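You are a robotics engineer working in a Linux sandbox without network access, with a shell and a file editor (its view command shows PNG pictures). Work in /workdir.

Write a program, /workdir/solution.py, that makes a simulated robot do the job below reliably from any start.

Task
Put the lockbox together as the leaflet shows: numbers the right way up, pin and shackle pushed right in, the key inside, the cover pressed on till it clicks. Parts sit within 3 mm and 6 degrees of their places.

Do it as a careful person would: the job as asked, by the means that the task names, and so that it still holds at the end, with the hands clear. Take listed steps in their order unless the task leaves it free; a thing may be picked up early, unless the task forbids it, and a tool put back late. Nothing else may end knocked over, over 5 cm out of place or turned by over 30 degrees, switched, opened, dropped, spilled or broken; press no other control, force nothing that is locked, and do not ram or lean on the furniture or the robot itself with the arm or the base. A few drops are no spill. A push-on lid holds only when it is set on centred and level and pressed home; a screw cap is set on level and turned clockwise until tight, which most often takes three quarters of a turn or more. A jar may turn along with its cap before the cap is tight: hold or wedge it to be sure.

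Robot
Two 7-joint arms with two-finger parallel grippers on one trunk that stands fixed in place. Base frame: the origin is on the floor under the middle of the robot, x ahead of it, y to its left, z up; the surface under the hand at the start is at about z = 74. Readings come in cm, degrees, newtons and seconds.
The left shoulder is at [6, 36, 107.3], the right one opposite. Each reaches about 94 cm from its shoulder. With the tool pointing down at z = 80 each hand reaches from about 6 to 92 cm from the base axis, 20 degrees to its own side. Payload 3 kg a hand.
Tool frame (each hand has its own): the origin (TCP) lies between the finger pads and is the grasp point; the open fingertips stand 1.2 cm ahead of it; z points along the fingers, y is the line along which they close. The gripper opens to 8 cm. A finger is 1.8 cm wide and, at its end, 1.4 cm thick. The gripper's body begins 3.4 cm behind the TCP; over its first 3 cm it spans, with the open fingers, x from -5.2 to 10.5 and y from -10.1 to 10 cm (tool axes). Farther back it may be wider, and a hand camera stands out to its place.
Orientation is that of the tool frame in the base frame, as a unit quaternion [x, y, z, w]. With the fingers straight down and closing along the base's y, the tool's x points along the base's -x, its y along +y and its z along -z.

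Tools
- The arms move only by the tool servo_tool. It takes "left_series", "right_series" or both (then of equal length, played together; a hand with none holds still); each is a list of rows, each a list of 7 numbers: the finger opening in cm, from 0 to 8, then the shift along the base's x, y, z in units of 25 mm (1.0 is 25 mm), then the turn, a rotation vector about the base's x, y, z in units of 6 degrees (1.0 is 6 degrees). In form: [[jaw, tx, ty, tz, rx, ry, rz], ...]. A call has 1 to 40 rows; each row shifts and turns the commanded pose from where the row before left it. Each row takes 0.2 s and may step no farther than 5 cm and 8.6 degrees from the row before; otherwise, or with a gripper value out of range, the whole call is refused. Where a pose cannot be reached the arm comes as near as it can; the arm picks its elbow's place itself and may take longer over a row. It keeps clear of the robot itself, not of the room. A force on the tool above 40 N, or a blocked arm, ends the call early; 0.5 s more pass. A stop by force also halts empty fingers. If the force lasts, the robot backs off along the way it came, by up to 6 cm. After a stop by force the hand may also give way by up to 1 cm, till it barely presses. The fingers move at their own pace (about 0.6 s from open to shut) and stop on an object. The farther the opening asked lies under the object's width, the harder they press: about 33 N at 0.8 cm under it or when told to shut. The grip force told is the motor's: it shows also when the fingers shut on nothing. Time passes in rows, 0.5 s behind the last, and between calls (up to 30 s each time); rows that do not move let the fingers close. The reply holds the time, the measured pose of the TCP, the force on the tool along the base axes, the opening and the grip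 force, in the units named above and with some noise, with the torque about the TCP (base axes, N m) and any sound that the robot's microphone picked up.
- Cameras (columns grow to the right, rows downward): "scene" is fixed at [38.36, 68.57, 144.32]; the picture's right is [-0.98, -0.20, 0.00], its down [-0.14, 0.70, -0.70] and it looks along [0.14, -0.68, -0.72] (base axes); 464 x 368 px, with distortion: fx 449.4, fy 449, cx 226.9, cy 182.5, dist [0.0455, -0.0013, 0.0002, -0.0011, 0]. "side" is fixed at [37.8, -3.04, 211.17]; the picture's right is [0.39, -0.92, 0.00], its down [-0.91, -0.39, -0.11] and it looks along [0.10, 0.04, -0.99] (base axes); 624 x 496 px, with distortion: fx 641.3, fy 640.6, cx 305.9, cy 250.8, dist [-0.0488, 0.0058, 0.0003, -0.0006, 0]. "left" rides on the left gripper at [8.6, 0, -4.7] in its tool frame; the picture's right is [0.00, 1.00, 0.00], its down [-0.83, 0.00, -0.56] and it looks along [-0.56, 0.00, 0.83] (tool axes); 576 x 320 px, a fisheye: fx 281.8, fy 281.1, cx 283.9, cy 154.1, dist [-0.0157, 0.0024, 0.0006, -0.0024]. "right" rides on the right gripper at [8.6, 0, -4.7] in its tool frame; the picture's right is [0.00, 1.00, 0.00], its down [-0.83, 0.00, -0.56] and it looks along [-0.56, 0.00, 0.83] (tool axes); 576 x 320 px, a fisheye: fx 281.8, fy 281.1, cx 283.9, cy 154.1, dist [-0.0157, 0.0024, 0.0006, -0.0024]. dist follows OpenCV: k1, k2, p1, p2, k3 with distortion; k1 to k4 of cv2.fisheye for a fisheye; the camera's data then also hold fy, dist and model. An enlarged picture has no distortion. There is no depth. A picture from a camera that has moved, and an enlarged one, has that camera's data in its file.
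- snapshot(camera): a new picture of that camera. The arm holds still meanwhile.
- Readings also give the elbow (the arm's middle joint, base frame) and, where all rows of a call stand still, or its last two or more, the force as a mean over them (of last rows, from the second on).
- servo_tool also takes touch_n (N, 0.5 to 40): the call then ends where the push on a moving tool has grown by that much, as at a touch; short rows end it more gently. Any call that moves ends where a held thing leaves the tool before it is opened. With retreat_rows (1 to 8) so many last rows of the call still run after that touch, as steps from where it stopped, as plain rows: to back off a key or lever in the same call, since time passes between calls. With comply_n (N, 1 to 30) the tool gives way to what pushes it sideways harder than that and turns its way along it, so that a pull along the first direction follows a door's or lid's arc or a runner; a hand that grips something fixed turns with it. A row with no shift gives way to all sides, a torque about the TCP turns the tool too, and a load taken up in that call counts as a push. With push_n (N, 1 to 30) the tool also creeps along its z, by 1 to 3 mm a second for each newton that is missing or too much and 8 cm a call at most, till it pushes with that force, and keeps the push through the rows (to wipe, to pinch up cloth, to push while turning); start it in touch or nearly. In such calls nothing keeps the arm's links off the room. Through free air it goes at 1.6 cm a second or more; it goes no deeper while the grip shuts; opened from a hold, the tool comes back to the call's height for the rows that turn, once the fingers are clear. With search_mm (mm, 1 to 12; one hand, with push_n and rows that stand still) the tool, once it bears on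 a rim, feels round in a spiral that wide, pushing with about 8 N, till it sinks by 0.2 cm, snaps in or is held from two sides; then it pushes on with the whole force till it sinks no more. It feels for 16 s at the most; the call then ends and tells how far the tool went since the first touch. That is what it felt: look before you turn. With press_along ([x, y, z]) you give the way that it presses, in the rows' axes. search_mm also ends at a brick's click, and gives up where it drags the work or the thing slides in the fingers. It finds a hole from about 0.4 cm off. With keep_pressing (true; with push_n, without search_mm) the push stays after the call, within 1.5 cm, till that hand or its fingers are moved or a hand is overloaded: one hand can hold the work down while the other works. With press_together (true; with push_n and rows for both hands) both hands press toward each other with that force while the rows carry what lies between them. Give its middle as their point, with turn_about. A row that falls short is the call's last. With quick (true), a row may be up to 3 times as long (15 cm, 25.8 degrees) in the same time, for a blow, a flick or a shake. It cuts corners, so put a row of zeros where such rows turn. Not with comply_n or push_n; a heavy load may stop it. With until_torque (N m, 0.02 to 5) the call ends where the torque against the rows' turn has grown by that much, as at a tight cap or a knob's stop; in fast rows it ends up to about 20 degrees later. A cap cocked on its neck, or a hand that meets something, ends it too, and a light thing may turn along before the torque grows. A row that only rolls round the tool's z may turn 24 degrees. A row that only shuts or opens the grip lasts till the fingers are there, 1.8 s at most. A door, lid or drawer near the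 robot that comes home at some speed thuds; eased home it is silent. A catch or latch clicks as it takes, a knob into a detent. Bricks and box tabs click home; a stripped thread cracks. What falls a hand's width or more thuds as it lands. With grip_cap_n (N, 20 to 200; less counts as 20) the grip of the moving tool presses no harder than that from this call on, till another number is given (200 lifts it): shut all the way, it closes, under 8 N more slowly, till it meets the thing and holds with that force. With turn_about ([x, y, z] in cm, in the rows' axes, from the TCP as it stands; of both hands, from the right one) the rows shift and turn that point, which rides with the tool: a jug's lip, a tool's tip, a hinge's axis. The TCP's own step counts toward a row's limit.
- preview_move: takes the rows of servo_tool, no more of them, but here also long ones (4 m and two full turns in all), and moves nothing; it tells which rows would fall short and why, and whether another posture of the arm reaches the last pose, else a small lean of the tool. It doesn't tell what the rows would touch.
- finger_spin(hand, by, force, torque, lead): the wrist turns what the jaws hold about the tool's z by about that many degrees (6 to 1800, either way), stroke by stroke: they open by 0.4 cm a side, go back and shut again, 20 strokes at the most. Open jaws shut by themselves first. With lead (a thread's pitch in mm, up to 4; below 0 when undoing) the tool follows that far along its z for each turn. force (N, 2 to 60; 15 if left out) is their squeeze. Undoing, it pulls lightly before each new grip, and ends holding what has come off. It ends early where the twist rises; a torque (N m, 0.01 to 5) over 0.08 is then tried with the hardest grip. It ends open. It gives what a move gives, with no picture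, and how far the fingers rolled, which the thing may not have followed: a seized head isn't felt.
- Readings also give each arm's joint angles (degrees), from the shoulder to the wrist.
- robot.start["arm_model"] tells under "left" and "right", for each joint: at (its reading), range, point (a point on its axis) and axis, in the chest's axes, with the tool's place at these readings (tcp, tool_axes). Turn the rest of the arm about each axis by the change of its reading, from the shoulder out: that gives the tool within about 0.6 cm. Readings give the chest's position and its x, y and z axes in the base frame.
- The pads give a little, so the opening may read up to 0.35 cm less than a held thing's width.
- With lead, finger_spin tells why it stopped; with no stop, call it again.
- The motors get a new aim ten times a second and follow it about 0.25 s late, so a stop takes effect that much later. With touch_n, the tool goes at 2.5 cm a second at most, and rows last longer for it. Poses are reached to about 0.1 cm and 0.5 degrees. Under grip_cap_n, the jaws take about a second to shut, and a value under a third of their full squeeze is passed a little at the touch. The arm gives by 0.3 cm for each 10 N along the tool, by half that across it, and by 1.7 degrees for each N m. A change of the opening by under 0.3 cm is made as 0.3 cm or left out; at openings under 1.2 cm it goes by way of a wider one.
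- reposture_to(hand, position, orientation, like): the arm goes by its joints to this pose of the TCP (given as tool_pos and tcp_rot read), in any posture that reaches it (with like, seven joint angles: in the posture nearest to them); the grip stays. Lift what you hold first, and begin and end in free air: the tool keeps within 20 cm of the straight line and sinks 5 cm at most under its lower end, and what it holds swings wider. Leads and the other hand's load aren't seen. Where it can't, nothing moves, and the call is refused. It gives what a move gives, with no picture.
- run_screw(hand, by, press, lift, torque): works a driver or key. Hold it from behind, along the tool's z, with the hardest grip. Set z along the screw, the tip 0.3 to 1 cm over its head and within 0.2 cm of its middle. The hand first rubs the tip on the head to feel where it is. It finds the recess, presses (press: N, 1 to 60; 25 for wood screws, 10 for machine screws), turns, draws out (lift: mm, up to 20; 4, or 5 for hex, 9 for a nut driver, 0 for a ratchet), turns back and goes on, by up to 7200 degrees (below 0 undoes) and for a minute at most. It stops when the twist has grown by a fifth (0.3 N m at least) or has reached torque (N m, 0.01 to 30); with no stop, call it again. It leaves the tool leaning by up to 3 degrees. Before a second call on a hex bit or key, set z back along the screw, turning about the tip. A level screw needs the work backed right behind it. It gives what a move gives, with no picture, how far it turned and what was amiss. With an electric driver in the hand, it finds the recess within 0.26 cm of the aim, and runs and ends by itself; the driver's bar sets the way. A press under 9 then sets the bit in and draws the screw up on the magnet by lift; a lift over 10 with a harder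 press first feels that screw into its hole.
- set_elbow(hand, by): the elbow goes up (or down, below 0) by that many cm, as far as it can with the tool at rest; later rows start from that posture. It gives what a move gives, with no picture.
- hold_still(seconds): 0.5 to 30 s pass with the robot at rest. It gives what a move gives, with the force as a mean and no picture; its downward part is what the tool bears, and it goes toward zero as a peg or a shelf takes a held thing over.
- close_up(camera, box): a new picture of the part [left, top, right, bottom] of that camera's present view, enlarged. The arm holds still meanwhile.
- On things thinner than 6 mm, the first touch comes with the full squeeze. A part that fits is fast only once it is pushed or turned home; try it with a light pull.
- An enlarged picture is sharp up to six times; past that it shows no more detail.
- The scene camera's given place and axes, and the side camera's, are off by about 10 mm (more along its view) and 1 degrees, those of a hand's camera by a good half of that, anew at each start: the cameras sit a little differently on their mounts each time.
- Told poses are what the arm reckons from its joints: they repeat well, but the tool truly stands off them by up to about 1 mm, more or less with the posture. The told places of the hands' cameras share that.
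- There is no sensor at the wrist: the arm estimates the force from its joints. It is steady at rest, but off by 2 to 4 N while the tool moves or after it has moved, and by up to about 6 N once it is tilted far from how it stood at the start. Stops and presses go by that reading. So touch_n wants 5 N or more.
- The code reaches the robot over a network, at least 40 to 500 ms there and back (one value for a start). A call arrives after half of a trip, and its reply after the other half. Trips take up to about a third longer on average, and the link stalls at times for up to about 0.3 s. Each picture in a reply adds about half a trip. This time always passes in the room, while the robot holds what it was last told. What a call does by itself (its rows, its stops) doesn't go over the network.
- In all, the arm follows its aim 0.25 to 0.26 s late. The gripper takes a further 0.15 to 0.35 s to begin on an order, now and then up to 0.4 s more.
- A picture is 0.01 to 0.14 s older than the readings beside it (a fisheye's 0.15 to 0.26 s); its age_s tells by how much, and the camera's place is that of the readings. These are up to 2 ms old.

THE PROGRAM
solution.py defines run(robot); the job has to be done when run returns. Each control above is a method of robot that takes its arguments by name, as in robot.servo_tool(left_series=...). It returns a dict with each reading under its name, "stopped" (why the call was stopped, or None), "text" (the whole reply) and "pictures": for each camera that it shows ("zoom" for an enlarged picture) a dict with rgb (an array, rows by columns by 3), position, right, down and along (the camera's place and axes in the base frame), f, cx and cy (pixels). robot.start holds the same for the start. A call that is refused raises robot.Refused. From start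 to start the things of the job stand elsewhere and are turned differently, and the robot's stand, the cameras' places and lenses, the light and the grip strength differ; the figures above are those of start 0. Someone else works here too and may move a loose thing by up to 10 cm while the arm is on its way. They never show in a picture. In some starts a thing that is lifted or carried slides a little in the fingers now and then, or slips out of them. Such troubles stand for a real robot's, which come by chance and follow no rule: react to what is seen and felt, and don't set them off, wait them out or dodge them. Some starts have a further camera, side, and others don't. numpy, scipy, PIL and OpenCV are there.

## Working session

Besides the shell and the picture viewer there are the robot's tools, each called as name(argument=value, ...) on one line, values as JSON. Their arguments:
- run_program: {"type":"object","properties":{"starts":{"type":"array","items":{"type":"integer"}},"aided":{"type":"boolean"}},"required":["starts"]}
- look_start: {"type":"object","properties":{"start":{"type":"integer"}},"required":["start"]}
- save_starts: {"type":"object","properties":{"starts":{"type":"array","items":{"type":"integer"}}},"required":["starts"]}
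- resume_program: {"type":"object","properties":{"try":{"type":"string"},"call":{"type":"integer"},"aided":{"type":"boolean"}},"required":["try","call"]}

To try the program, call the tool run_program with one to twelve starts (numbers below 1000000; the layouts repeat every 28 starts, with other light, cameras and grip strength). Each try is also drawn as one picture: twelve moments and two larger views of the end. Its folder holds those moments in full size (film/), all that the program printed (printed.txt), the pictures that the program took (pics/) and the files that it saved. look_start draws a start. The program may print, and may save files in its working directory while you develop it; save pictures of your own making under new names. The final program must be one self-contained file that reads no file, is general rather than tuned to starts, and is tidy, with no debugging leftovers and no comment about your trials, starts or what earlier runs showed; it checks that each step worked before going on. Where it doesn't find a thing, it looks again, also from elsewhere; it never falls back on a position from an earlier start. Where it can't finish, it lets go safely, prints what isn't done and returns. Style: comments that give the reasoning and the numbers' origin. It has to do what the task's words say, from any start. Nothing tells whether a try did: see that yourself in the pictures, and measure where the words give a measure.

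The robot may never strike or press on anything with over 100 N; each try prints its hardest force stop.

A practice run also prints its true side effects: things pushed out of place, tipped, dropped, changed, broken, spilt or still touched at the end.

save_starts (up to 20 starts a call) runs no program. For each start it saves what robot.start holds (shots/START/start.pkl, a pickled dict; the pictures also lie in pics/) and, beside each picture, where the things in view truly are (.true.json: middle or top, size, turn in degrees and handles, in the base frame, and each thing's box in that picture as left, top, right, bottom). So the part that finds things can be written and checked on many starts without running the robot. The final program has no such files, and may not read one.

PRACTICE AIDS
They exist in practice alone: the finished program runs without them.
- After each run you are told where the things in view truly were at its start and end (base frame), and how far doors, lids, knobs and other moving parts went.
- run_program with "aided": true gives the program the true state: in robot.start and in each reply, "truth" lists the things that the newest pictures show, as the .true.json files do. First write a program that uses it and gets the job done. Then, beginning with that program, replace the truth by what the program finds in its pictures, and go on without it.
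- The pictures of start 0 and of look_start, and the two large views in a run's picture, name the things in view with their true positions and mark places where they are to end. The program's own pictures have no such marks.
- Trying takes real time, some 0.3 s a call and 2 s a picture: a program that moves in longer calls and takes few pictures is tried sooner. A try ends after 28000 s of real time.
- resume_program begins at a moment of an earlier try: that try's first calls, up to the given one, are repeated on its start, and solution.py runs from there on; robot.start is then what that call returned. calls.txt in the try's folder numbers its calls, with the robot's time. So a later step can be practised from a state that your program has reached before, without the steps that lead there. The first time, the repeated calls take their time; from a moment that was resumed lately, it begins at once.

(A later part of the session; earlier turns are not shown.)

```bash
cd /workdir && cat src/40_arm.py src/50_find.py
```

```text
# ---------------------------------------------------------------------------
# One arm and its camera
# ---------------------------------------------------------------------------

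DOWN = turn(Y, 180)  # fingers down, closing along the base's y, camera on the robot's side
ROW_CM, ROW_DEGREES, MOST_ROWS = 2.5, 6.0, 40  # units and length of a servo_tool call


class Trouble(Exception):
    """A step did not go as it should."""


class NoWay(Trouble):
    """A hand can't get to a pose; it has not moved."""


def hand_pose(place, yaw, pitch=0.0):
    """Fingers down, turned by yaw; a positive pitch leans the wrist away from the camera's side."""
    return pose(place) @ turn(Z, yaw) @ turn(Y, pitch) @ DOWN


def lean_and_yaw(T):
    """Splits a tool's orientation into a lean from the vertical and a turn about it."""
    axis = np.cross(-Z, T[:3, 2])
    lean = unit(axis) * math.degrees(math.atan2(np.linalg.norm(axis), -T[2, 2]))
    return lean, yaw_of(turn(lean, -1) @ T @ DOWN)


class Arm:
    def __init__(self, robot, name):
        self.robot, self.name = robot, name
        self.side = 1 if name == "left" else -1
        start = robot.start
        self.shoulder = np.add(start["chest position"], start["arm_model"][name]["point"][0])
        self.lens = start["pictures"][name]
        self.read(start)
        # The camera's pose on the tool: at first as it is told, which is some millimetres off.
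        u, _, vt = np.linalg.svd(np.array([self.lens[axis] for axis in ("right", "down", "along")]).T)
        self.mount = self.told_mount = inverse(self.T) @ pose(self.lens["position"], u @ vt)
        self.calibration = 0.0  # the score of the fit that gave the mount
        self.jaw = float(np.clip(self.width, 0, 8))
        self.clicked = False  # whether catches were heard to snap while it moved
        self.standby = hand_pose((33, 46 * self.side, 104), 0)  # beside the work, out of the other arm's way

    def read(self, reply):
        mine = {key[len(self.name) + 1:]: v for key, v in reply.items() if key.startswith(self.name + "_")}
        self.T = pose(mine["tool_pos"], Rotation.from_quat(mine["tcp_rot"]).as_matrix())
        self.width, self.force, self.joints = mine["width"], np.array(mine["force"]), mine["joint angles"]
        self.reply = reply

    # --- moving

    def wind(self, T):
        """About where the last joint stands at a pose; it goes from -119 to 209 on this scale."""
        x, y = T[:2, 3] - self.shoulder[:2]
        return (self.side * (math.degrees(math.atan2(y, x)) - lean_and_yaw(T)[1]) + 135) % 360 - 135

    def stretch(self, T):
        """Distance from the shoulder to the wrist, which lies 21 cm behind the TCP and 8.8 cm aside."""
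        flange = T[:3, 3] - 21 * T[:3, 2] - self.shoulder
        return np.linalg.norm(flange - 8.8 * unit(flange - T[:3, 2] * (flange @ T[:3, 2])))

    def comfortable(self, T):
        # Upper arm and forearm are 71.9 cm long together.
        return -107 < self.wind(T) < 197 and 24 < self.stretch(T) < 70.5

    def path(self, A, B, step):
        """Poses along the straight way from A to B, turning the way that the last joint allows."""
        (lean_a, yaw_a), (lean_b, yaw_b) = lean_and_yaw(A), lean_and_yaw(B)
        rough = self.side * (self.wind(A) - self.wind(B))
        spin = (yaw_b - yaw_a - rough + 180) % 360 - 180 + rough
        count = max(1, math.ceil(gap(A, B)[0] / step),
                    math.ceil((abs(spin) + np.linalg.norm(lean_b - lean_a)) / min(8.0, 4 * step)))
        return [pose(A[:3, 3] + s * (B[:3, 3] - A[:3, 3])) @ turn(lean_a + s * (lean_b - lean_a))
                @ turn(Z, yaw_a + s * spin) @ DOWN for s in np.arange(1, count + 1) / count]

    def through(self, goals, step):
        poses = [self.T]
        for goal in goals:
            poses += self.path(poses[-1], goal, step)
        return poses

    def rows(self, poses):
        return [[self.jaw, *((B[:3, 3] - A[:3, 3]) / ROW_CM).tolist(),
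                 *(rotation_vector(B @ inverse(A)) / ROW_DEGREES).tolist()]
                for A, B in zip(poses, poses[1:])]

    def reaches(self, *goals):
        """Whether the robot expects to get through these poses, the other arm standing as it does."""
        poses = self.through(goals, 4.0)
        poses = poses[:-1:math.ceil(len(poses) / (MOST_ROWS - 1))] + poses[-1:]
        try:
            return "fall short" not in self.robot.preview_move(**{self.name + "_series": self.rows(poses)})["text"]
        except self.robot.Refused:
            return False

    def send(self, rows, **options):
        """Runs the rows and tells why they were stopped, if they were."""
        for first in range(0, len(rows), MOST_ROWS):
            series = {self.name + "_series": rows[first:first + MOST_ROWS]}
            self.read(self.robot.servo_tool(**series, **options))
            self.clicked |= "snap" in self.reply["text"]
            if self.lost():
                raise Trouble(f"the {self.name} hand has lost what it held")
            if self.reply["stopped"]:
                break
        return self.reply["stopped"]

    def lost(self):
        return "left the tool" in (self.reply.get("stopped") or "")

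    def move(self, *goals, step=4.0, **options):
        # The still row at the end lets the arm catch up before it is read.
        return self.send(self.rows(self.through(goals, step) + [goals[-1]]), **options)

    def go(self, *goals, step=4.0):
        """Moves through free air and ends exactly at the last goal."""
        stopped = self.move(*goals, step=step)
        for _ in range(2):
            distance, angle = gap(self.T, goals[-1])
            if stopped or (distance < 0.05 and angle < 0.3):
                break
            stopped = self.move(goals[-1], step=min(step, 1.0))
        if stopped or gap(self.T, goals[-1])[0] > 0.5:
            raise Trouble(f"the {self.name} hand didn't get where it was sent ({stopped or 'out of reach'})")

    def twist(self):
        """Straight moves wind the first and the third joint up against each other, a little more each time."""
        return abs(self.joints[2])

    def unwind(self):
        self.read(self.robot.reposture_to(
            hand=self.name, position=self.standby[:3, 3].tolist(), like=[0, -45, 0, 160, 0, 60, 0],
            orientation=Rotation.from_matrix(self.standby[:3, :3]).as_quat().tolist()))

    def set_jaw(self, width, **options):
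        self.jaw = float(width)
        self.send(self.rows([self.T] * 3), **options)

    # --- looking

    def fingers(self):
        return [(self.T, *box) for box in finger_boxes(self.width)]

    def look(self, points):
        """An enlarged picture that shows these points, as far as the camera sees them."""
        seen = carry(inverse(self.T @ self.mount), points)
        off_axis = np.arctan2(np.linalg.norm(seen[:, :2], axis=1), seen[:, 2])
        pixels = unit(seen[:, :2]) * off_axis[:, None] * self.lens["f"] + (self.lens["cx"], self.lens["cy"])
        size = np.array(self.lens["rgb"].shape[1::-1])
        # An enlargement is sharp up to six times, so a smaller box gains nothing.
        half = np.clip(np.ptp(pixels, axis=0) / 2, size[0] / 12, 170)
        half = np.minimum(half, size / 2)
        middle = np.clip((pixels.min(0) + pixels.max(0)) / 2, half, size - half)
        return self.look_in(np.r_[middle - half, middle + half])

    def look_in(self, box):
        reply = self.robot.close_up(camera=self.name, box=[int(v) for v in box])
        return View(reply["pictures"]["zoom"], self.T, self.mount)

    def calibrate(self):
        """Finds the camera's true place in the hand from the finger pads, seen at two openings."""
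        views, models = [], []
        for width in (8.0, 2.5):
            self.set_jaw(width)
            for side in (1, -1):
                view = self.look(corners(self.T @ shift(0, side * (width / 2 + 0.6), 0), -np.ones(3), np.ones(3), 0.7))
                view.camera = self.told_mount
                views.append(view)
                models.append(pad_edges(self.width))
        rough = search(models, np.eye(4), views, grid((1.8, 0.15), (1.5, 0.15), (1.8, 0.15), 0, 0, 0), blur=0.12).T
        pads = fit(models, rough, views, (1, 1, 1, 0.6, 0.6, 0.6), reach=0.15)
        pads = fit(models, pads.T, views, (1, 1, 1, 0.6, 0.6, 0.6), reach=0.05, prior=rough)
        if pads.score > self.calibration:
            self.mount, self.calibration = inverse(pads.T) @ self.told_mount, pads.score

    def aimed(self, target, distance, yaw, pitch=0.0):
        """The tool's pose that has the target in the middle of the picture."""
        T = hand_pose((0, 0, 0), yaw, pitch)
        return pose(target - carry(T @ self.mount, Z * distance)) @ T


# ---------------------------------------------------------------------------
# Finding and measuring the parts
# ---------------------------------------------------------------------------

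# How far a pixel differs from the table in a channel, in logarithms. Each limit lies about midway
# between the material and its nearest rival: shadow, the table, wood, and wood again.
TINTS = {"dark": ("slate", -0.42), "wood": ("steel", 0.22), "brass": ("brass", -0.48), "red": ("red", -0.5)}


@dataclass(frozen=True, eq=False)
class Rest:
    """A way for a part to lie, and how to look for it."""
    part: Part
    lift: np.ndarray  # its pose over the spot of the table under its origin; None if that may be any
    tint: str
    anchor: tuple  # this point of the part lies...
    near: float  # ...within so many cm of the tint (if negative: so far inside it)
    step: float  # between the places that are tried
    turn: float  # between the yaws that are tried; no edge is then missed by much over half a step
    propped: bool = False  # on a piece of wood
    guise: Part = None  # what is seen of the part from afar, if not its outline


def lying(part):
    """A part as it looks from close by while no hand holds it."""
    return replace(SHACKLE, edges=lying_shackle_edges, seen=0.33) if part is SHACKLE else part


CASE_STANDING = Rest(CASE, shift(0, 0, 3.82), "dark", (0, 0, 0), -2.0, 0.5, 5)
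COVER_LYING = Rest(COVER, shift(0, 0, 1.5), "dark", (0, 0, 0.35), -2.0, 0.6, 6)
COVER_ON_BLOCK = replace(COVER_LYING, lift=shift(0, 0, 2.0), propped=True)
WHEEL_STANDING = Rest(WHEEL, shift(0, 0, 1.55), "dark", (0, 0, 0), 1.0, 0.25, 12)
WHEEL_FLAT = Rest(WHEEL, shift(0, 0, 0.6) @ turn(Y, -90), "dark", (0.6, 0, 0), -0.9, 0.2, 360)
PIN_LYING = Rest(PIN, shift(0, 0, 0.43) @ turn(Y, -3.3), "brass", (3.8, 0, 0), 0.3, 0.25, 3)
PIN_IN_GROOVE = replace(PIN_LYING, lift=shift(0, 0, 1.5), propped=True)
SHACKLE_LYING = Rest(SHACKLE, shift(0, 0, 0.39), "gleam", (LEG, -1, 0), 0.1, 0.25, 4, guise=GLEAM)
SHACKLE_DULL = Rest(SHACKLE, SHACKLE_LYING.lift, "shade", (LEG, -1, 0), 0.3, 0.35, 5, guise=SHADE)
SHACKLE_ON_BLOCK = Rest(SHACKLE, shift(0, 0, 2.2), "wood", (0, -1, -0.4), -1.0, 0.3, 5, propped=True,
                        guise=replace(STEEL, edges=leg_edges))
SHACKLE_ON_EDGE = Rest(SHACKLE, shift(0, 0, 1.5), "wood", (0, 3.75, 0), -0.1, 0.3, 8, propped=True,
                       guise=replace(STEEL, edges=bow_edges))
KEY_LYING = Rest(KEY, shift(0, 0, 0.5), "red", (-1.56, 0, 0.4), -0.5, 0.2, 8)

# In the order of search: what is found first is not mistaken for something else later.
RESTS = {COVER: [COVER_ON_BLOCK], KEY: [KEY_LYING], PIN: [PIN_LYING, PIN_IN_GROOVE],
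         SHACKLE: [SHACKLE_LYING, SHACKLE_DULL, SHACKLE_ON_BLOCK, SHACKLE_ON_EDGE],
         WHEEL: [WHEEL_STANDING, WHEEL_FLAT]}
ON_TABLE = {rest.part: rest for rest in
            (CASE_STANDING, WHEEL_STANDING, PIN_LYING, SHACKLE_LYING, KEY_LYING, COVER_LYING)}
ON_CASE = {part: replace(rest, lift=None) for part, rest in ON_TABLE.items()}
ON_WOOD = {part: replace(rest, propped=True) for part, rest in ON_CASE.items()}

FLAT = (1, 1, 0.03, 0.05, 0.05, 8)  # spreads for a part that may only slide and turn on a level face
LOOSE = (1, 1, 0.15, 1.5, 1.5, 8)  # and for one whose height and slope come from other pictures


def level_grid(xs, ys, z):
    return np.stack(np.broadcast_arrays(np.asarray(xs, float)[:, None], np.asarray(ys, float)[None], z), -1)


def silhouette(view, T, low, high, margin=0.0):
    """The pixels that a posed box covers."""
    mask = np.zeros(view.rgb.shape[:2], np.uint8)
    pixels = np.clip(view.project(corners(T, low, high, margin)), -5000, 5000)
    return cv2.fillConvexPoly(mask, cv2.convexHull(pixels.astype(np.int32)), 1) > 0


def mounted(model, T):
    """A model as it is seen from a frame in which it has the pose T."""
    return lambda eye: placed(T, model(carry(inverse(T), eye)))


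def sweep(part, view, T, yaws, offsets, blur, screens, pivot=(0, 0, 0)):
    """Poses and merits of the part, turned from T about an upright axis through its pivot, and slid."""
    poses, merit = [], []
    for yaw in yaws:
        turned = pose(carry(T, pivot)) @ turn(Z, yaw) @ pose(-carry(T, pivot)) @ T
        moves = np.tile(np.eye(4), (len(offsets), 1, 1))
        moves[:, :3, 3] = offsets @ turned[:3, :3]
        poses.append(turned @ moves)
        merit.append(merits(part.edges, turned, [view], moves, part.channel, blur, screens))
    return np.concatenate(poses), np.concatenate(merit)


def refine(part, T, view, spread, screens=(), frame=None):
    """Fits a part that is known to within 3 mm. The spreads hold in the given frame, by default its own."""
    frame = T if frame is None else frame
    model = mounted(part.edges, inverse(frame) @ T)
    found = fit(model, frame, [view], spread, part.channel, 0.25, screens)
    found = fit(model, found.T, [view], spread, part.channel, 0.08, screens, prior=frame)
    return Fit(found.T @ inverse(frame) @ T, found.score)


def contrast(part, T, view, screens):
    """How strong the part's edges are in the picture, up to 1."""
    return merits(part.edges, T, [view], np.eye(4)[None], part.channel, 0.08, screens)[0]


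def measure(part, T, view, radius, angle, screens=(), spread=FLAT):
    """A part that has slid up to radius cm and turned up to angle degrees from T."""
    steps = np.arange(-radius, radius + 0.01, 0.15)
    yaw_step = math.degrees(0.25 / np.linalg.norm(part.high[:2]))
    yaws = np.linspace(-angle, angle, 2 * math.ceil(angle / yaw_step) + 1)
    poses, merit = sweep(part, view, T, yaws, level_grid(steps, steps, 0.0).reshape(-1, 3), 0.12, screens)
    T = poses[merit.argmax()]
    # The case is large enough for its size in the picture to tell its height better than the table does.
    return refine(part, T, view, (1, 1, 0.2, *FLAT[3:]) if part is CASE else spread, screens, pose(T[:3, 3]))


def spot(part, T, views, moves, blur, screens):
    """The best of the poses T @ move. The shackle's gleam is thin, and bears less blur than an outline."""
    guises, blur = ((GLEAM, SHADE, STEEL), 0.6 * blur) if part is SHACKLE else ((part,), blur)
    merit = sum(merits(guise.edges, T, views, moves, guise.channel, blur, screens) for guise in guises)
    return Fit(T @ moves[merit.argmax()], merit.max())


def measure_tilted(part, T, views, screens=()):
    """A part that may lean on something, by up to about 30 degrees, and is known to within 1 cm."""
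    step = min(10.0, math.degrees(0.4 / np.linalg.norm(part.high[:2])))  # its ends then move by about the blur
    roll, yaw, across = part not in (PIN, WHEEL), 28 if part is WHEEL else 2 * step, 0.6 if part is COVER else 0.9
    coarse = grid((across, 0.3), (across, 0.3), (0.9, 0.3), (28 * roll, step), (26, 1.4 * step), (yaw, step))
    fine = grid((0.3, 0.15), (0.45, 0.15), (0.3, 0.15), (step * roll, step / 2), (step, step / 2), (step, step / 2))
    for moves, blur in ((coarse, 0.3), (fine, 0.12)):
        T = spot(part, T, views, moves, blur, screens).T
    return fit(lying(part).edges, T, views, (1, 1, 1, 9 if roll else 0.01, 9, 9), part.channel, 0.25, screens)


def measure_fallen(part, T, views, screens):
    """A part that seemed to lie on the table at T, but may be on a block, and 2.5 cm off for that.
    Of the shackle only the bow may have been seen, which doesn't tell where its legs point."""
    pivot, rough = pose(carry(T, (0, 1.5 * (part is SHACKLE), 0))), []
    moves = grid((2.4, 0.3), (2.4, 0.3), (0.3, 0.3), 0, 0, (12, 6))
    for height, yaw in itertools.product((0.3, 1.2, 2.1), range(0, 360, 30) if part is SHACKLE else (0,)):
        own = turn(Z, yaw) @ inverse(pivot) @ T
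        rough.append(spot(part, raised(pivot @ own, height), views, inverse(own) @ moves @ own, 0.35, screens))
    rough.sort(key=lambda found: -found.score)
    return max((measure_tilted(part, start, views, screens) for start in (T, *(found.T for found in rough[:4]))),
               key=lambda found: found.score)


def measure_held(part, T, view, screens):
    """Between the pads a part can slide along the tool's x and z and turn about its y; the shackle's
    legs can also slide each by itself, while a wheel hardly turns. Of two like fits the smaller slide is believed."""
    held, roll = inverse(view.tool) @ T, part is SHACKLE

    def doubt(moves):
        return 0.1 * np.linalg.norm((moves - np.eye(4)) * (2, 2, 2, 1), axis=(-2, -1))

    moves = grid((0.8, 0.08), 0, (1, 0.1), (6 * roll, 2), (3 if part is WHEEL else 12, 1), 0)
    merit = merits(mounted(part.edges, held), view.tool, [view], moves, part.channel, 0.07, screens) - doubt(moves)
    fits = [refine(part, frame @ held, view, (0.2, 0.1, 0.2, 0.5 + 2 * roll, 2, 1.5), screens, frame)
            for frame in (view.tool, view.tool @ moves[merit.argmax()])]
    return max(fits, key=lambda found: found.score - doubt(inverse(view.tool) @ found.T @ inverse(held)))


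def measure_slide(part, T, view, way, distances, screens):
    """A part that has gone one of these distances along a way."""
    moves = np.array([pose(distance * way @ T[:3, :3]) for distance in distances])
    T = search(part.edges, T, [view], moves, part.channel, 0.08, screens).T
    return Fit(T, fit(part.edges, T, [view], (0.05, 0.05, 0.05, 0.1, 0.1, 0.3), part.channel, 0.1, screens).score)


class Overview:
    """A view from well above the table, with its pixels sorted by material."""

    def __init__(self, view, table):
        self.view, self.table = view, table
        self.hand = [(view.tool, *box) for box in finger_boxes(8.0)]
        self.usable = ~np.any([silhouette(view, *finger, 0.35) for finger in self.hand], 0)
        self.untaken = self.usable.copy()  # the pixels that no thing has been found in yet
        # Most of the work area is bare table, so the median there is the table's colour.
        pixels = view.project(level_grid(range(36, 80), range(-40, 40), table))
        u, v = pixels[view.holds(pixels)].astype(int).T
        self.tints = {}
        for tint, (channel, limit) in TINTS.items():
            image = view.channel(channel)
            self.tints[tint] = (image - np.median(image[v, u])) / limit > 1
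        self.tints["dark"] &= ~self.tints["wood"]
        # Lines that are brighter, or darker, than both their sides.
        for tint, kind, cm, limit in (("gleam", cv2.MORPH_TOPHAT, 0.8, 0.15), ("shade", cv2.MORPH_BLACKHAT, 1.8, 0.1)):
            width = 2 * round(cm / 2 * view.f / (view.eye[2] - table)) + 1
            lines = cv2.morphologyEx(view.channel("grey"), kind, np.ones((width, width))) > limit
            if tint == "shade":
                lines &= ~self.tints["wood"] & ~self.tints["dark"]
            labels, _ = ndimage.label(lines)
            self.tints[tint] = lines & (np.bincount(labels.ravel())[labels] > 0.4 * width ** 2)

    def at(self, mask, points):
        """A mask's values at points in the room; False outside the usable picture."""
        pixels = self.view.project(points)
        inside = self.view.holds(pixels)
        u, v = np.moveaxis(np.where(inside[..., None], np.rint(pixels), 0).astype(int), -1, 0)
        return inside & (mask & self.usable)[v, u]

    def spots(self, rest):
        """Groups of places where a rest's anchor may be."""
        level = self.table + carry(rest.lift, rest.anchor)[2]
        near = rest.near * self.view.f / (self.view.eye[2] - level)
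        mask = self.tints[rest.tint] & self.untaken
        if near < 0:
            # Windows, letters and the shackle's legs leave holes in a tint.
            mask = cv2.morphologyEx(np.uint8(mask), cv2.MORPH_CLOSE, np.ones((2 * int(-0.6 * near) + 1,) * 2))
            mask = ndimage.distance_transform_edt(ndimage.binary_fill_holes(mask)) > -near
        elif mask.any():
            mask = ndimage.distance_transform_edt(~mask) <= near
        labels, count = ndimage.label(mask)
        for label in range(1, count + 1):
            places = self.view.on_level(np.argwhere(labels == label)[:, ::-1], level)
            places = places[unit(self.view.eye - places)[:, 2] > 0.7]  # seen within 45 degrees of the vertical
            places = np.unique(np.rint(places[:, :2] / rest.step), axis=0) * rest.step
            if len(places):
                yield np.c_[places, np.full(len(places), level)]

    def candidates(self, rest):
        """Fits of a part, scored by how strong and how complete its edges are."""
        part = rest.guise or rest.part
        for places in self.spots(rest):
            middle = places.mean(0)
            poses, merit = sweep(part, self.view, pose(middle - carry(rest.lift, rest.anchor)) @ rest.lift,
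                                 np.arange(0, 180 if rest is WHEEL_STANDING else 360, rest.turn), places - middle,
                                 0.7 * rest.step, self.hand, rest.anchor)
            # Wheels may stand close together, in one group, and the case's compartments look alike.
            for _ in range(3 if part in (WHEEL, CASE) else 1):
                if merit.max() > 0.2:
                    T = poses[merit.argmax()]
                    # Blurred, the case looks much the same either way round.
                    for yaw in (0, 180) if part is CASE else (0,):
                        found = refine(part, T @ turn(Z, yaw), self.view, FLAT, self.hand, pose(T[:3, 3]))
                        yield Fit(found.T, contrast(part, found.T, self.view, self.hand) * (0.5 + 0.5 * found.score))
                    merit[np.linalg.norm(poses[:, :3, 3] - T[:3, 3], axis=1) < 1.5] = -1


def find_leaflet(view, table):
    """It faces the robot from the far side of the work area."""
    T = shift(82, 0, table) @ turn(Z, -90)
    rough = search(LEAFLET.edges, T, [view], grid((32, 1), (22, 1), 0, 0, 0, (24, 4)), blur=0.8)
    return search(LEAFLET.edges, rough.T, [view], grid((1.2, 0.3), (1.2, 0.3), 0, 0, 0, (4, 1)), blur=0.3)


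def find_near_edge(view, table):
    """The table's edge on the robot's side, as a pose whose x points onto the table."""
    T = shift(28, view.eye[1], table)
    moves = grid((16, 0.25), 0, 0, 0, 0, (10, 1))
    merit = merits(lambda eye: line((0, -22, 0), (0, 22, 0), -X, 0.5), T, [view], moves, blur=0.3)
    # The robot's own base has straight edges too, but they lie nearer.
    clear = merit > 0.5 * merit.max()
    farthest = clear & (moves[:, 0, 3] > moves[clear, 0, 3].max() - 2)
    return T @ moves[np.where(farthest, merit, -1).argmax()]


# The digits 0 to 9 as one stroke each, in hundredths of a cm to the right and down from their middles.
DIGITS = (((-11, -27), (11, -27), (11, 27), (-11, 27), (-11, -27)),
          ((-7, -20), (3, -27), (3, 28)),
          ((-11, -16), (-11, -27), (11, -27), (11, -10), (-11, 17), (-11, 27), (11, 27)),
          ((-11, -16), (-11, -27), (11, -27), (11, -2), (0, -2), (11, -2), (11, 27), (-11, 27), (-11, 15)),
          ((6, 27), (6, -27), (-12, 13), (12, 13)),
          ((11, -27), (-9, -27), (-11, -4), (11, -7), (11, 27), (-11, 27), (-11, 16)),
          ((-11, -5), (11, -5), (11, 27), (-11, 27), (-11, -27), (11, -27), (11, -19)),
          ((-11, -27), (11, -27), (-4, 27)),
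          ((11, -2), (11, -27), (-11, -27), (-11, -2), (11, -2), (11, 27), (-11, 27), (-11, -2)),
          ((11, 5), (-11, 5), (-11, -27), (11, -27), (11, 27), (-11, 27), (-11, 19)))


def digit_strip():
    """The ink on a wheel's band (10 cm round), with a row for each degree."""
    canvas = np.zeros((1000, 58), np.uint8)
    strokes = [np.int32(stroke) + (29, 50 + 100 * digit) for digit, stroke in enumerate(DIGITS)]
    cv2.polylines(canvas, strokes, False, 255, 10)
    return cv2.GaussianBlur(cv2.resize(np.float32(canvas), (21, 360), interpolation=cv2.INTER_AREA), (0, 0), 1.0)


def digits_upright(view, W):
    """Above 0 if the digits of the wheel at W stand upright toward its y; the size tells how clearly."""
    eye = carry(inverse(W), view.eye)
    angle = math.atan2(-eye[1], eye[2]) + np.radians(np.arange(-66, 67))[:, None]
    x = np.radians(np.arange(-13, 14)) * 1.595
    band = np.stack(np.broadcast_arrays(x, -1.595 * np.sin(angle), 1.595 * np.cos(angle)), -1)
    grey = np.nan_to_num(view.sample(view.channel("grey"), view.project(carry(W, band))))
    # Each row is compared with its own white, as the band darkens round the wheel.
    ink = np.float32(1 - np.exp(grey - grey.max(1, keepdims=True)))
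    strip = np.tile(digit_strip(), (2, 1))
    misfits = [1 - max(cv2.matchTemplate(strip, seen[:, k:k + 21].copy(), cv2.TM_CCOEFF_NORMED).max()
                       for k in range(7)) for seen in (ink, ink[::-1, ::-1])]
    return math.log(misfits[1] / misfits[0])
```

```bash
cd /workdir && cat src/60_scene.py src/70_plan.py
```

```text
# ---------------------------------------------------------------------------
# The table: what lies where, and where there is room
# ---------------------------------------------------------------------------

CELL, MAP_CORNER, MAP_SHAPE = 0.25, np.array([10.0, -70.0]), (440, 560)
WOOD_HEIGHT = 2.4  # of the highest block
LEAST_SCORE = 0.25  # of a candidate in an overview; true parts reach 0.3 to 0.9


def cells(points):
    index = np.clip(((points[..., :2] - MAP_CORNER) / CELL).astype(int), 0, np.subtract(MAP_SHAPE, 1))
    return index[..., 0], index[..., 1]


def footprint(T, low, high, margin=0.0):
    """The cells under a posed box."""
    outline = cv2.convexHull(np.int32(np.c_[cells(corners(T, low, high, margin))[::-1]]))
    return cv2.fillConvexPoly(np.zeros(MAP_SHAPE, np.uint8), outline, 1) > 0


def disc(radius):
    return cv2.getStructuringElement(cv2.MORPH_ELLIPSE, (2 * round(radius / CELL) + 1,) * 2)


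@functools.cache
def body_points(part, spacing):
    """The cover counts as plate, handle and what hangs under it, the leaflet as a wedge."""
    if part is LEAFLET:
        points = level_grid(np.arange(-22, 22, spacing), np.arange(-0.7, 20, spacing), 0.0).reshape(-1, 3)
        points[:, 2] = np.minimum((points[:, 1] + 0.8) * math.tan(math.radians(LEAFLET_SLOPE)), 27.5)
        return points
    if part is COVER:
        return skin([(part.low, (3.9, 7.2, 0.35)), ((-1.7, -3.3, 0), (1.7, -2.0, 1.55))], spacing)
    return skin([(part.low, part.high)], spacing)


class Thing:
    """A part where it is. Its rest is None once it has been put into the case."""

    def __init__(self, part, rest, T):
        self.part, self.rest, self.T = part, rest, T
        self.read = rest is not WHEEL_STANDING  # only a close look tells which way up a wheel's digits are

    def box(self):
        return self.T, self.part.low, self.part.high

    @property
    def flat(self):
        return self.part is WHEEL and abs(self.T[2, 0]) > 0.7

    @property
    def table_rest(self):
        return WHEEL_FLAT if self.flat else ON_TABLE[self.part]


class Scene:
    def __init__(self, views, leaflet, edge, table):
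        self.table, self.things = table, []
        self.overviews = [Overview(view, table) for view in views]
        self.fixed = np.full(MAP_SHAPE, -np.inf)
        places = level_grid(*(low + CELL * (np.arange(n) + 0.5) for low, n in zip(MAP_CORNER, MAP_SHAPE)), table)
        self.top = carry(inverse(edge), places)[..., 0] > 0.5
        if leaflet is not None:
            self.stamp(self.fixed, LEAFLET, leaflet)
        for overview in self.overviews:
            view = overview.view
            under = view.on_level(np.moveaxis(np.indices(view.rgb.shape[:2])[::-1], 0, -1), table)
            overview.untaken &= self.top[cells(under)] & (abs(under[..., 1]) < 56)
            if leaflet is not None:
                overview.untaken &= ~silhouette(view, leaflet @ turn(X, LEAFLET_SLOPE), (-21.5, 0, -0.3), (21.5, 31, 0))
        self.places = places
        self.bare = self.top & np.any([o.at(~o.tints["dark"] & ~o.tints["wood"], places) for o in self.overviews], 0)
        # A point inside a block is covered by wood, or by something dark, from wherever it is seen.
        inside = places + 0.9 * Z
        wood = np.any([o.at(o.tints["wood"] & o.untaken, inside) for o in self.overviews], 0)
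        wood &= ~np.any([o.at(~o.tints["wood"] & ~o.tints["dark"], inside) for o in self.overviews], 0)
        self.wood = cv2.morphologyEx(np.uint8(wood), cv2.MORPH_CLOSE, disc(0.75)) > 0

    # --- finding

    def find(self, rests, count, doubted, least=LEAST_SCORE):
        """Adds the best candidates for a part. Those at doubted places have failed a closer look."""
        found, heights = [], self.heights()
        for rest in rests if count > 0 else ():
            for overview in self.overviews:
                for T, score, _ in overview.candidates(rest):
                    score *= 0.6 ** sum(how is rest and gap(T, where)[0] < 1.5 for how, where in doubted)
                    if score > least * (0.5 if rest.part is COVER else 1):  # it may lean, and is tried level
                        found.append((score * 0.6 ** self.unlikely(rest, T, heights), Thing(rest.part, rest, T)))
        taken = []
        for _, thing in sorted(found, key=lambda candidate: -candidate[0]):
            if len(taken) < count and all(gap(thing.T, other.T)[0] > 1.6 for other in taken):
                taken.append(thing)
        for thing in taken:
            if thing.part is COVER:
                self.tilt_cover(thing)
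            self.add(thing)

    def unlikely(self, rest, T, heights):
        if rest.part is WHEEL:
            # The slots in the wooden holder and the borders of dark things look much like wheels.
            return int(heights[cells(T[:3, 3])] > self.table)
        if rest is SHACKLE_ON_EDGE:
            return 2  # half a shackle is far more easily seen in something else than a whole one
        return int(rest.part in (PIN, SHACKLE) and rest.propped != (self.wood_round(T) > 0.6))

    def tilt_cover(self, cover):
        ends = corners(*cover.box())
        nearest = sorted(self.overviews, key=lambda o: (-o.at(o.usable, ends).sum(), gap(o.view.camera, cover.T)[0]))
        views, hands = [o.view for o in nearest[:2]], nearest[0].hand + nearest[1].hand
        cover.T = max((measure_tilted(COVER, cover.T @ turn(Z, yaw), views, hands) for yaw in (0, 180)),
                      key=lambda found: found.score).T

    def wood_round(self, T):
        """The share of wood on a circle round a place."""
        return self.wood[cells(T[:3, 3] + 1.4 * ring(0, 1, 16).points[:, [1, 2, 0]])].mean()

    def add(self, thing):
        self.things.append(thing)
        for overview in self.overviews:
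            overview.untaken &= ~silhouette(overview.view, *thing.box(), 0.3)
        if not thing.rest or (thing.part in (PIN, KEY, CASE) and not thing.rest.propped):
            # Brass and red pass for wood.
            self.wood &= ~footprint(*thing.box(), 1.0 if thing.T[2, 3] > self.table + 2 else 0.6)
        if thing.part is not COVER:
            self.bare |= footprint(*thing.box(), 1.0) & self.top

    def of(self, part):
        return [thing for thing in self.things if thing.part is part and thing.rest]

    @property
    def case(self):
        return next(iter(self.of(CASE)), None)

    def along_with(self, thing):
        """A thing and all that moves when it does."""
        return [thing] + [other for other in self.things if thing.part is CASE and not other.rest]

    def put(self, thing, T):
        move = T @ inverse(thing.T)
        for other in self.along_with(thing):
            other.T = move @ other.T

    def covered(self, thing, without):
        """Whether the cover lies on a thing."""
        inner = carry(thing.T, 0.8 * body_points(thing.part, 0.5))
        return any(footprint(*cover.box())[cells(inner)].any() and cover.T[2, 3] > thing.T[2, 3]
                   for cover in self.of(COVER) if cover is not thing and cover not in without)

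    def on_table(self, T, rest):
        return shift(T[0, 3], T[1, 3], self.table) @ turn(Z, yaw_of(T @ inverse(rest.lift))) @ rest.lift

    # --- room

    def stamp(self, heights, part, T):
        points = carry(T, body_points(part, 0.15))
        np.maximum.at(heights, cells(points), points[:, 2])

    def heights(self, without=(), margin=0.25, unpropped=None):
        """How high everything stands, widened by a margin, were some things and one's support away."""
        wood = self.wood
        if unpropped and unpropped.rest.propped:
            # The pin's head stands out over the holder's edge; the other two lie on top of their blocks.
            low = (3.0, *PIN.low[1:]) if unpropped.part is PIN else unpropped.part.low
            wood = wood & ~footprint(unpropped.T, low, unpropped.part.high, 0.3 if unpropped.part is COVER else 2.5)
        heights = np.where(wood, np.maximum(self.fixed, self.table + WOOD_HEIGHT), self.fixed)
        for thing in self.things:
            if thing not in without:
                self.stamp(heights, thing.part, thing.T)
        return np.maximum(cv2.dilate(heights + margin, disc(margin)), self.table - 0.05)

    def detours(self, carried, start, end):
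        """Ways by two spots on which a load passes over fewer things than on the straight way, the best first."""
        def near(mask, reach):
            return ndimage.distance_transform_edt(~mask) * CELL < reach

        radius = np.linalg.norm(carried[0].part.high[:2])
        risk = 1 + 5 * near(self.heights(carried) > self.table, radius + 1.5) + 30 * near(~self.top, radius + 2)
        if self.case not in carried:
            # What falls into the case is the hardest to get back.
            risk += 60 * near(footprint(*self.case.box()), min(radius, 2.0) - 0.2)
        spots = np.r_[[start, end], level_grid(range(27, 72, 4), range(-40, 41, 4), start[2]).reshape(-1, 3)]
        ways = spots[None] - spots[:, None]
        legs = np.linalg.norm(ways[..., :2], axis=-1) * np.mean(
            [risk[cells(spots[:, None] + share * ways)] for share in np.linspace(0.02, 0.98, 30)], 0)
        cost = legs[0][:, None] + legs + legs[1][None]
        best = np.unravel_index(np.argsort(cost, axis=None)[:200], cost.shape)
        return [spots[[i, j]] for i, j in zip(*best) if cost[i, j] < legs[0, 1] - 3]

    def room(self, heights):
        """For each cell, how far the table is bare all round; below 0, how far it is to the bare table."""
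        free = self.bare & ~self.wood & (heights < self.table)
        return (ndimage.distance_transform_edt(free) - ndimage.distance_transform_edt(~free)) * CELL


def clears(points, heights):
    return bool((points[:, 2] > heights[cells(points)]).all())


# ---------------------------------------------------------------------------
# Planning: which arm takes what, in which grip, and where it goes
# ---------------------------------------------------------------------------

HOVER = 8.0  # from this far above a grip the camera has the part in the middle of its picture
ELBOW_ROOM = 3.0  # left round what is set down: a finger and its way to open


@dataclass(frozen=True, eq=False)
class Grip:
    G: np.ndarray  # the tool's pose in the part's frame
    width: float  # of the part between the pads
    opening: float
    cost: float  # 0 if the part can go into the case in this grip
    settle: np.ndarray = field(default_factory=lambda: np.eye(4))  # from how the part is to lie to how it is let go


def grips(at, yaws, width, opening, cost=0):
    """Upright grips with the TCP at `at`, and leaning ones whose fingertips come just as far down."""
    for yaw in yaws:
        for lean in (0, 12, -12, 24, -24, 36, -36):
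            rise = TIP * (math.cos(math.radians(lean)) - 1) + 0.9 * abs(math.sin(math.radians(lean)))
            yield Grip(at @ hand_pose((0, 0, rise), yaw, lean), width, opening, cost + abs(lean) / 12)


def over_pin(x):
    """Upright over a point of a pin that lies on its head and its tip, the fingertips just off the table."""
    return shift(x, 0, 0) @ turn(Y, 3.3) @ shift(0, 0, TIP + 0.09 - carry(PIN_LYING.lift, x * X)[2])


def standing_up(yaw):
    """A flat wheel is taken with the hand leaning one way and let go with it leaning the other way, each as far
    as the hand clears the table. It is then 11 degrees short of upright, and would take 21 to fall back."""
    G = inverse(WHEEL_FLAT.lift) @ turn(Z, yaw) @ hand_pose((0.32, 0, 1.57), 0, 48)
    return Grip(G, 3.0, 4.4, 1, pose(0.15 * Z, (hand_pose((0, 0, 0), 0, -31) @ inverse(G))[:3, :3]))


STANDING_UP = [standing_up(yaw) for yaw in range(0, 360, 20)]
GRIPS = {
    # Over its centre of mass, beside the pin's head once that is in the way, or above a block that stands close by.
    CASE: [*grips(shift(0, 0.3, -1.2), (90, -90), 7.8, 8.0), *grips(shift(0, 2.2, -1.2), (90, -90), 7.8, 8.0, 2.5),
           *grips(shift(0, 0.3, 0.12), (90, -90), 7.8, 8.0, 3.5)],
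    # Between the case's other wheels there is room for the fingers only on a wheel's rim.
    WHEEL: [*grips(shift(0, 0, 0.65), (0, 180), 3.0, 4.0), *grips(shift(0, 0, 0.65), (90, -90), 1.2, 2.2, 1)],
    # Pin and shackle go in with the camera on the case's side, where it sees both. The pin's head
    # is taken so far out that the fingers clear the case when it is home.
    PIN: [*grips(over_pin(4.15), (0,), 1.2, 2.4), *grips(over_pin(4.15), (180,), 1.2, 2.4, 1),
          *grips(over_pin(0), (0, 180), 0.46, 1.6, 3), *grips(over_pin(-2), (0, 180), 0.46, 1.6, 4)],
    SHACKLE: [*grips(shift(0, 1.2, 0.9), (90,), 5.1, 6.3), *grips(shift(0, 1.2, 0.9), (-90,), 5.1, 6.3, 1),
              *grips(shift(0, -0.5, 0.9), (90, -90), 5.1, 6.3, 1), *grips(shift(0, -2.2, 0.9), (90, -90), 5.1, 6.3, 2)],
    KEY: [*grips(shift(-1.56, 0, 1.15), (0, 180), 2.5, 3.6)],
    COVER: [*grips(shift(0, -2.67, 1.75), (0, 180), 1.25, 3.0)],
}
# Above these points of a part the shut fingertips can bear on it.
BEARINGS = {KEY: [(-1.56, 0, 0)], PIN: [(3.8, 0, 0), (-2, 0, 0)], WHEEL: [(0, 0, 0)],
            SHACKLE: [(0, 3.75, 0), *((x, y, 0) for x in (LEG, -LEG) for y in (1, -3))]}


@dataclass(frozen=True, eq=False)
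class Step:
    name: str
    part: Part
    home: np.ndarray  # the part's pose in the finished case
    over: tuple  # from there to where it is clear of the case's top
    feelers: tuple  # if it is stopped, it is tried this far off, in turn: about as far as its place takes it from
    way: np.ndarray = None  # from home to where a part that is pushed in from the side starts

    def at(self, C, offset=(0, 0, 0)):
        return C @ pose(offset) @ self.home

    def station(self, C, G):
        """Where the part is held while it and the case are measured: beside the case, where it stands
        out against the table. The camera is then over the case, or leans so as to see it."""
        if self.way is None:
            beside = -np.sign(G[0, 0]) * (CASE.high[0] + self.part.high[0] + 1.1)
            return self.at(C, self.over + (beside - self.home[0, 3]) * X)
        return self.at(C, self.way + self.over) @ G @ turn(Y, 30) @ inverse(G)


# In the leaflet's order. Pin and shackle start with their tips 0.5 cm before the wall.
STEPS = [*(Step(f"wheel {k + 1}", WHEEL, pose(AXLE + x * X), (0, 0, 3.9), (0.18 * X,)) for k, x in enumerate(CRADLES)),
         Step("pin", PIN, pose(AXLE + 0.85 * X), (0, 0, 4.5), (0.18 * Z, 0.18 * Y, 0.35 * Z), 8.1 * X),
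         Step("shackle", SHACKLE, shift(0, 8.5, -1.82), (0, 0, 4.5), (0.18 * Z, 0.18 * X, 0.35 * Z), 3.95 * Y),
         Step("key", KEY, shift(0, -5.1, -1.25), (0, 0, 3.2), ()),
         Step("cover", COVER, np.eye(4), (0, 0, 3.3), (0.12 * X, 0.12 * Y))]


def find_in_wall(step, C, views, screens):
    """A pin or shackle, and how far it is from home. If it was let go on its way in, it sags about the mouth
    of its hole, at most till it meets the table. None if it rather lies on the table before the hole."""
    part, out, length, found = lying(step.part), unit(step.way), max(step.way), []
    mouth = C @ pose(np.where(out, CASE.high, step.home[:3, 3])) @ turn(Z, 90 * out[1])
    screens = [*screens, (C, CASE.low, CASE.high)]
    fall = step.home[2, 3] - CASE.low[2] - part.high[2]
    for depth in np.arange(-0.15, length - 0.5, 0.1):
        level = inverse(mouth) @ step.at(C, depth * out)
        sag = min(3 + 9 * depth, math.degrees(fall / corners(level, part.low, part.high)[:, 0].max()) + 1) / 2
        moves = turn(Y, sag) @ grid(0, 0, 0, 0, (sag, 1.5), (sag / 2, 1.5))
        best = search(mounted(part.edges, level), mouth, views, moves, part.channel, 0.08, screens)
        found.append((Fit(best.T @ level, best.score), depth))
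    best, depth = max(found, key=lambda candidate: candidate[0].score)
    fallen = step.at(C, step.way + (0, 0, CASE.low[2] - step.home[2, 3])) @ ON_TABLE[step.part].lift
    rival = search(part.edges, fallen, views, grid((1.5, 0.15), (1.5, 0.15), 0, 0, 0, (12, 2)), part.channel, 0.08, screens)
    return (best.T, depth) if best.score > max(0.27, rival.score) else (None, length)


def find_in_case(step, C, views, screens):
    """Where a step's part is in or on the case (None if it isn't seen there), and whether that is its place."""
    home, view = step.at(C), views[-1]
    if step.part is WHEEL:
        # In its cradle a wheel has about 0.15 cm of play. Upright digits give over 0.4, an empty cradle about 0.
        return None, max(digits_upright(view, home @ shift(x, 0, 0)) for x in (-0.15, 0, 0.15)) > 0.22
    if step.part is KEY:
        screens = [*screens, *((C, *wall) for wall in WALLS)]
        return None, contrast(KEY, measure(KEY, home, view, 0.45, 12, screens).T, view, screens) > 0.4
    if step.part is COVER:
        tilted = (measure_tilted(COVER, home @ shift(x, 0, 0), views, screens) for x in (0, -1.2, 1.2))
        for T, score, _ in itertools.chain([measure(COVER, home, view, 0.75, 5, screens)], tilted):
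            # The open case has the cover's outline too, so the letters decide: they give 0.98, the case under 0.6.
            if score > COVER.seen and contrast(replace(COVER, edges=letter_edges), T, view, screens) > 0.75:
                distance, angle = gap(T, home)
                return T, distance < 0.45 and angle < 3
        return None, False
    T, depth = find_in_wall(step, C, views, screens)
    return T, depth < 0.45


# place: where the thing is to end on the table, or None if it goes into the case. A grip of no width drags it there.
Move = namedtuple("Move", "cost thing arm grip place")


def has_room(arm, T, opening, heights, for_fingers=None):
    """Whether a hand can come down to a pose."""
    return (arm.comfortable(T) and arm.comfortable(raised(T, HOVER)) and clears(carry(T, HAND_POINTS), heights)
            and clears(carry(T, finger_points(opening)), heights if for_fingers is None else for_fingers))


def cheapest(moves):
    return min(moves, key=lambda move: move.cost, default=None)


class Planner:
    """Finds the next move for the steps that are left. It moves nothing."""

    def __init__(self, arms, scene, steps, mishaps):
        self.arms, self.scene, self.steps, self.mishaps = arms, scene, steps, mishaps
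        # By the time of a step, the parts of the earlier ones no longer lie about.
        self.spaces, gone = {}, scene.along_with(scene.case)
        for step in steps:
            gone = gone + scene.of(step.part)
            self.spaces[step] = scene.heights(gone)

    def cost(self, arm, T):
        """An arm likes a pose in the middle of its reach, and none at which something went wrong."""
        gaps = [gap(T, where) for who, where in self.mishaps if who is arm]
        return abs(arm.stretch(T) - 45) / 50 + 1.5 * sum(distance < 1.5 and angle < 8 for distance, angle in gaps)

    def picks(self, thing, without=()):
        if self.scene.covered(thing, without):
            return []
        heights, beside = self.scene.heights(without), self.scene.heights([thing, *without], unpropped=thing)
        return [Move(grip.cost + self.cost(arm, thing.T @ grip.G), thing, arm, grip, None)
                for arm in self.arms for grip in (STANDING_UP if thing.flat else GRIPS[thing.part])
                if has_room(arm, thing.T @ grip.G, grip.opening, heights, beside)]

    def fitters(self, step, C):
        """The arms and grips with which a step can be done on a case at C."""
        heights = self.spaces[step]
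        poses = [step.at(C)] if step.way is None else [step.at(C, step.way * s) for s in (1, 0, 0.5, 0.25, 0.75)]
        if not all(self.scene.top[cells(T[:3, 3])] and clears(carry(T, body_points(step.part, 0.5)), heights)
                   for T in poses):
            return []
        return [(arm, grip) for arm in self.arms for grip in GRIPS[step.part] if not grip.cost
                and all(has_room(arm, T @ grip.G, grip.opening, heights) for T in [*poses, step.station(C, grip.G)])]

    def site_cost(self, C, picks):
        """How many parts would have to change grips for a case at C; None if a step can't be done there."""
        cost = 0
        for step in sorted(self.steps, key=lambda step: step.way is None):
            fitters = self.fitters(step, C)
            if not fitters or (step.way is not None and self.crowds(step, C)):
                return None
            cost += sum(not any((move.arm, move.grip) in fitters for move in moves)
                        for thing, moves in picks.items() if thing.part is step.part) / (3 if step.part is WHEEL else 1)
        return cost

    def crowds(self, step, C):
        """Whether what this step leaves standing out of the case would be too near to a later part."""
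        taken = footprint(step.at(C), step.part.low, step.part.high, ELBOW_ROOM - 0.5)
        return any(taken[cells(carry(thing.T, grip.G[:3, 3]))] for later in self.steps[self.steps.index(step) + 1:]
                   for thing in self.scene.of(later.part) for grip in GRIPS[later.part][:1])

    def places(self, thing, near):
        """Poses on bare table with room all round, the nearest first; the ways into the case stay free."""
        scene, rest = self.scene, ON_TABLE[thing.part]
        heights = scene.heights(scene.along_with(thing))
        for step in self.steps:
            if step.way is not None and thing.part is not CASE:
                heights[footprint(step.at(scene.case.T, step.way), step.part.low, step.part.high)] = np.inf
        room = scene.room(heights)
        outline = np.concatenate([carry(inverse(thing.T) @ other.T, body_points(other.part, 1.0))
                                  for other in scene.along_with(thing)])
        spots = level_grid(range(30, 72, 2), range(-40, 41, 2), scene.table).reshape(-1, 3)
        turns = [turn(Z, yaw_of(thing.T) + yaw) @ rest.lift for yaw in sorted(range(-180, 180, 15), key=abs)]
        for spot in sorted(spots, key=lambda spot: np.linalg.norm(spot[:2] - near)):
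            if room[cells(spot)] > ELBOW_ROOM:
                for T in (pose(spot) @ turned for turned in turns):
                    if room[cells(carry(T, outline))].min() > ELBOW_ROOM:
                        yield T

    def relocation(self, thing, near, judge=lambda T: 0):
        """The best way to set a thing down elsewhere; judge gives a place's cost, or None if it won't do."""
        picks, moves = sorted(self.picks(thing), key=lambda move: move.cost), []
        heights = self.scene.heights(self.scene.along_with(thing))
        for T in self.places(thing, near) if picks else ():
            cost = judge(T)
            pick = None if cost is None else next(
                (m for m in picks if has_room(m.arm, T @ m.grip.settle @ m.grip.G, m.grip.opening, heights)), None)
            if pick:
                T = T @ pick.grip.settle
                cost += self.cost(pick.arm, T @ pick.grip.G) + np.linalg.norm(T[:2, 3] - near) / 20
                moves.append(pick._replace(cost=pick.cost + cost, place=T))
                if len(moves) == 60:
                    break
        return cheapest(moves)

    def clearing(self, thing):
        """A way to move a neighbour that keeps the fingers from a thing."""
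        for other in sorted(self.scene.things, key=lambda other: gap(other.T, thing.T)[0]):
            if other.rest and other is not thing and self.picks(thing, self.scene.along_with(other)):
                move = self.case_move() if other.part is CASE else self.aside(other)
                if move:
                    return move
        return None

    def aside(self, thing):
        """A way to set a thing down well clear of where it is."""
        taken = footprint(*thing.box(), ELBOW_ROOM)

        def judge(T):
            if taken[cells(carry(T, body_points(thing.part, 1.0)))].any():
                return None
            return self.site_cost(T, {}) if thing.part is CASE else 0

        return self.relocation(thing, np.array([45.0, thing.T[1, 3]]), judge)

    def dragging(self, thing):
        """A way to draw a thing into the open under the shut fingertips, if that gives it clearly more room."""
        scene, part, moves = self.scene, thing.part, []
        free = thing.rest is ON_WOOD[part] or (thing.rest.lift is not None and not thing.rest.propped)
        if part not in BEARINGS or not free or scene.covered(thing, ()):
            return None
        heights, outline = scene.heights([thing], 0.1), carry(thing.T, body_points(part, 0.5))
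        room, ways = scene.room(heights), level_grid(range(-9, 10), range(-9, 10), 0.0).reshape(-1, 3)
        lengths = np.linalg.norm(ways, axis=1)
        rooms = np.array([room[cells(outline + share * ways[:, None])].min(1) for share in np.linspace(0, 1, 12)])
        gains = np.minimum(rooms[-1], ELBOW_ROOM + 0.5) - rooms[0] - 0.1 * lengths
        gains *= rooms.min(0) > np.minimum(rooms[0], 0.3) - 0.3
        half = part.high[0] if thing.flat else part.high[2]
        for top in carry(thing.T, BEARINGS[part]) + half * Z:
            # Pressed on top of a block, it might take the block along, so it then goes only a little way.
            high = top[2] > scene.table + 2 * half + 0.7
            best = (gains * (lengths < (3.2 if high else np.inf))).argmax()
            beside = scene.heights([thing], 0.1, thing) if high else heights
            for arm, yaw, (x, y) in itertools.product(self.arms, range(0, 360, 30), (
                    (0, 0), (0.6, 0), (-0.6, 0), (0, 0.9), (0, -0.9))) if gains[best] > 0.8 else ():
                T = hand_pose(top + TIP * Z, yaw) @ shift(x, y, 0)
                if all(has_room(arm, pose(share * ways[best]) @ T, 0.0, heights, beside) for share in (0, 0.5, 1)):
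                    clearance = room[cells(corners(T, (-0.9, -1.45, 0), (0.9, 1.45, 0)))].min().clip(0, 0.8)
                    cost = self.cost(arm, T) + math.hypot(x, y) + 2 * (high - clearance)
                    moves.append(Move(cost, thing, arm, Grip(inverse(thing.T) @ T, 0, 0, 0), pose(ways[best]) @ thing.T))
        return cheapest(moves)

    def free_picks(self):
        """How each loose thing could be taken, were the case and the other wheels out of the way."""
        return {thing: self.picks(thing, self.scene.along_with(self.scene.case) + self.scene.of(WHEEL))
                for thing in self.scene.things if thing.rest}

    def case_move(self):
        picks = self.free_picks()
        # Both arms work well in front of the robot's middle.
        return self.relocation(self.scene.case, np.array([44.0, 0.0]), lambda C: self.site_cost(C, picks))

    def next_move(self):
        case, step = self.scene.case, self.steps[0]
        if self.site_cost(case.T, {}) is None:
            return self.case_move() or self.clearing(case)
        if self.steps == STEPS:
            # Moving the empty case once may save several parts a change of grip.
            move = self.case_move()
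            if move and move.cost + 0.5 < self.site_cost(case.T, self.free_picks()):
                return move
        things, fitters = self.scene.of(step.part), self.fitters(step, case.T)
        for thing in things:
            # Where two grips have failed, the map is wrong about the room.
            failures = sum(gap(where, thing.T)[0] < 5 for _, where in self.mishaps)
            move = failures % 3 == 2 and thing.table_rest is not WHEEL_STANDING and self.dragging(thing)
            if move:
                return move
        # A part from the table is taken more exactly than one that has fallen onto a block.
        direct = cheapest(move._replace(cost=move.cost + self.cost(move.arm, step.at(case.T) @ move.grip.G)
                                        + 3 * (thing.rest is ON_WOOD[step.part]))
                          for thing in things for move in self.picks(thing) if (move.arm, move.grip) in fitters)
        if direct and direct.cost < 3:
            return direct
        for thing in things:
            heights = self.scene.heights([thing])
            move = self.relocation(thing, np.array([48.0, (thing.T[1, 3] + case.T[1, 3]) / 2]), lambda T: min(
                (self.cost(arm, T @ grip.G) for arm, grip in fitters
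                 if has_room(arm, T @ grip.G, grip.opening, heights)), default=None))
            if move:
                return move
        return direct or next(filter(None, (way(thing) for way in (self.clearing, self.dragging) for thing in things)), None)
```

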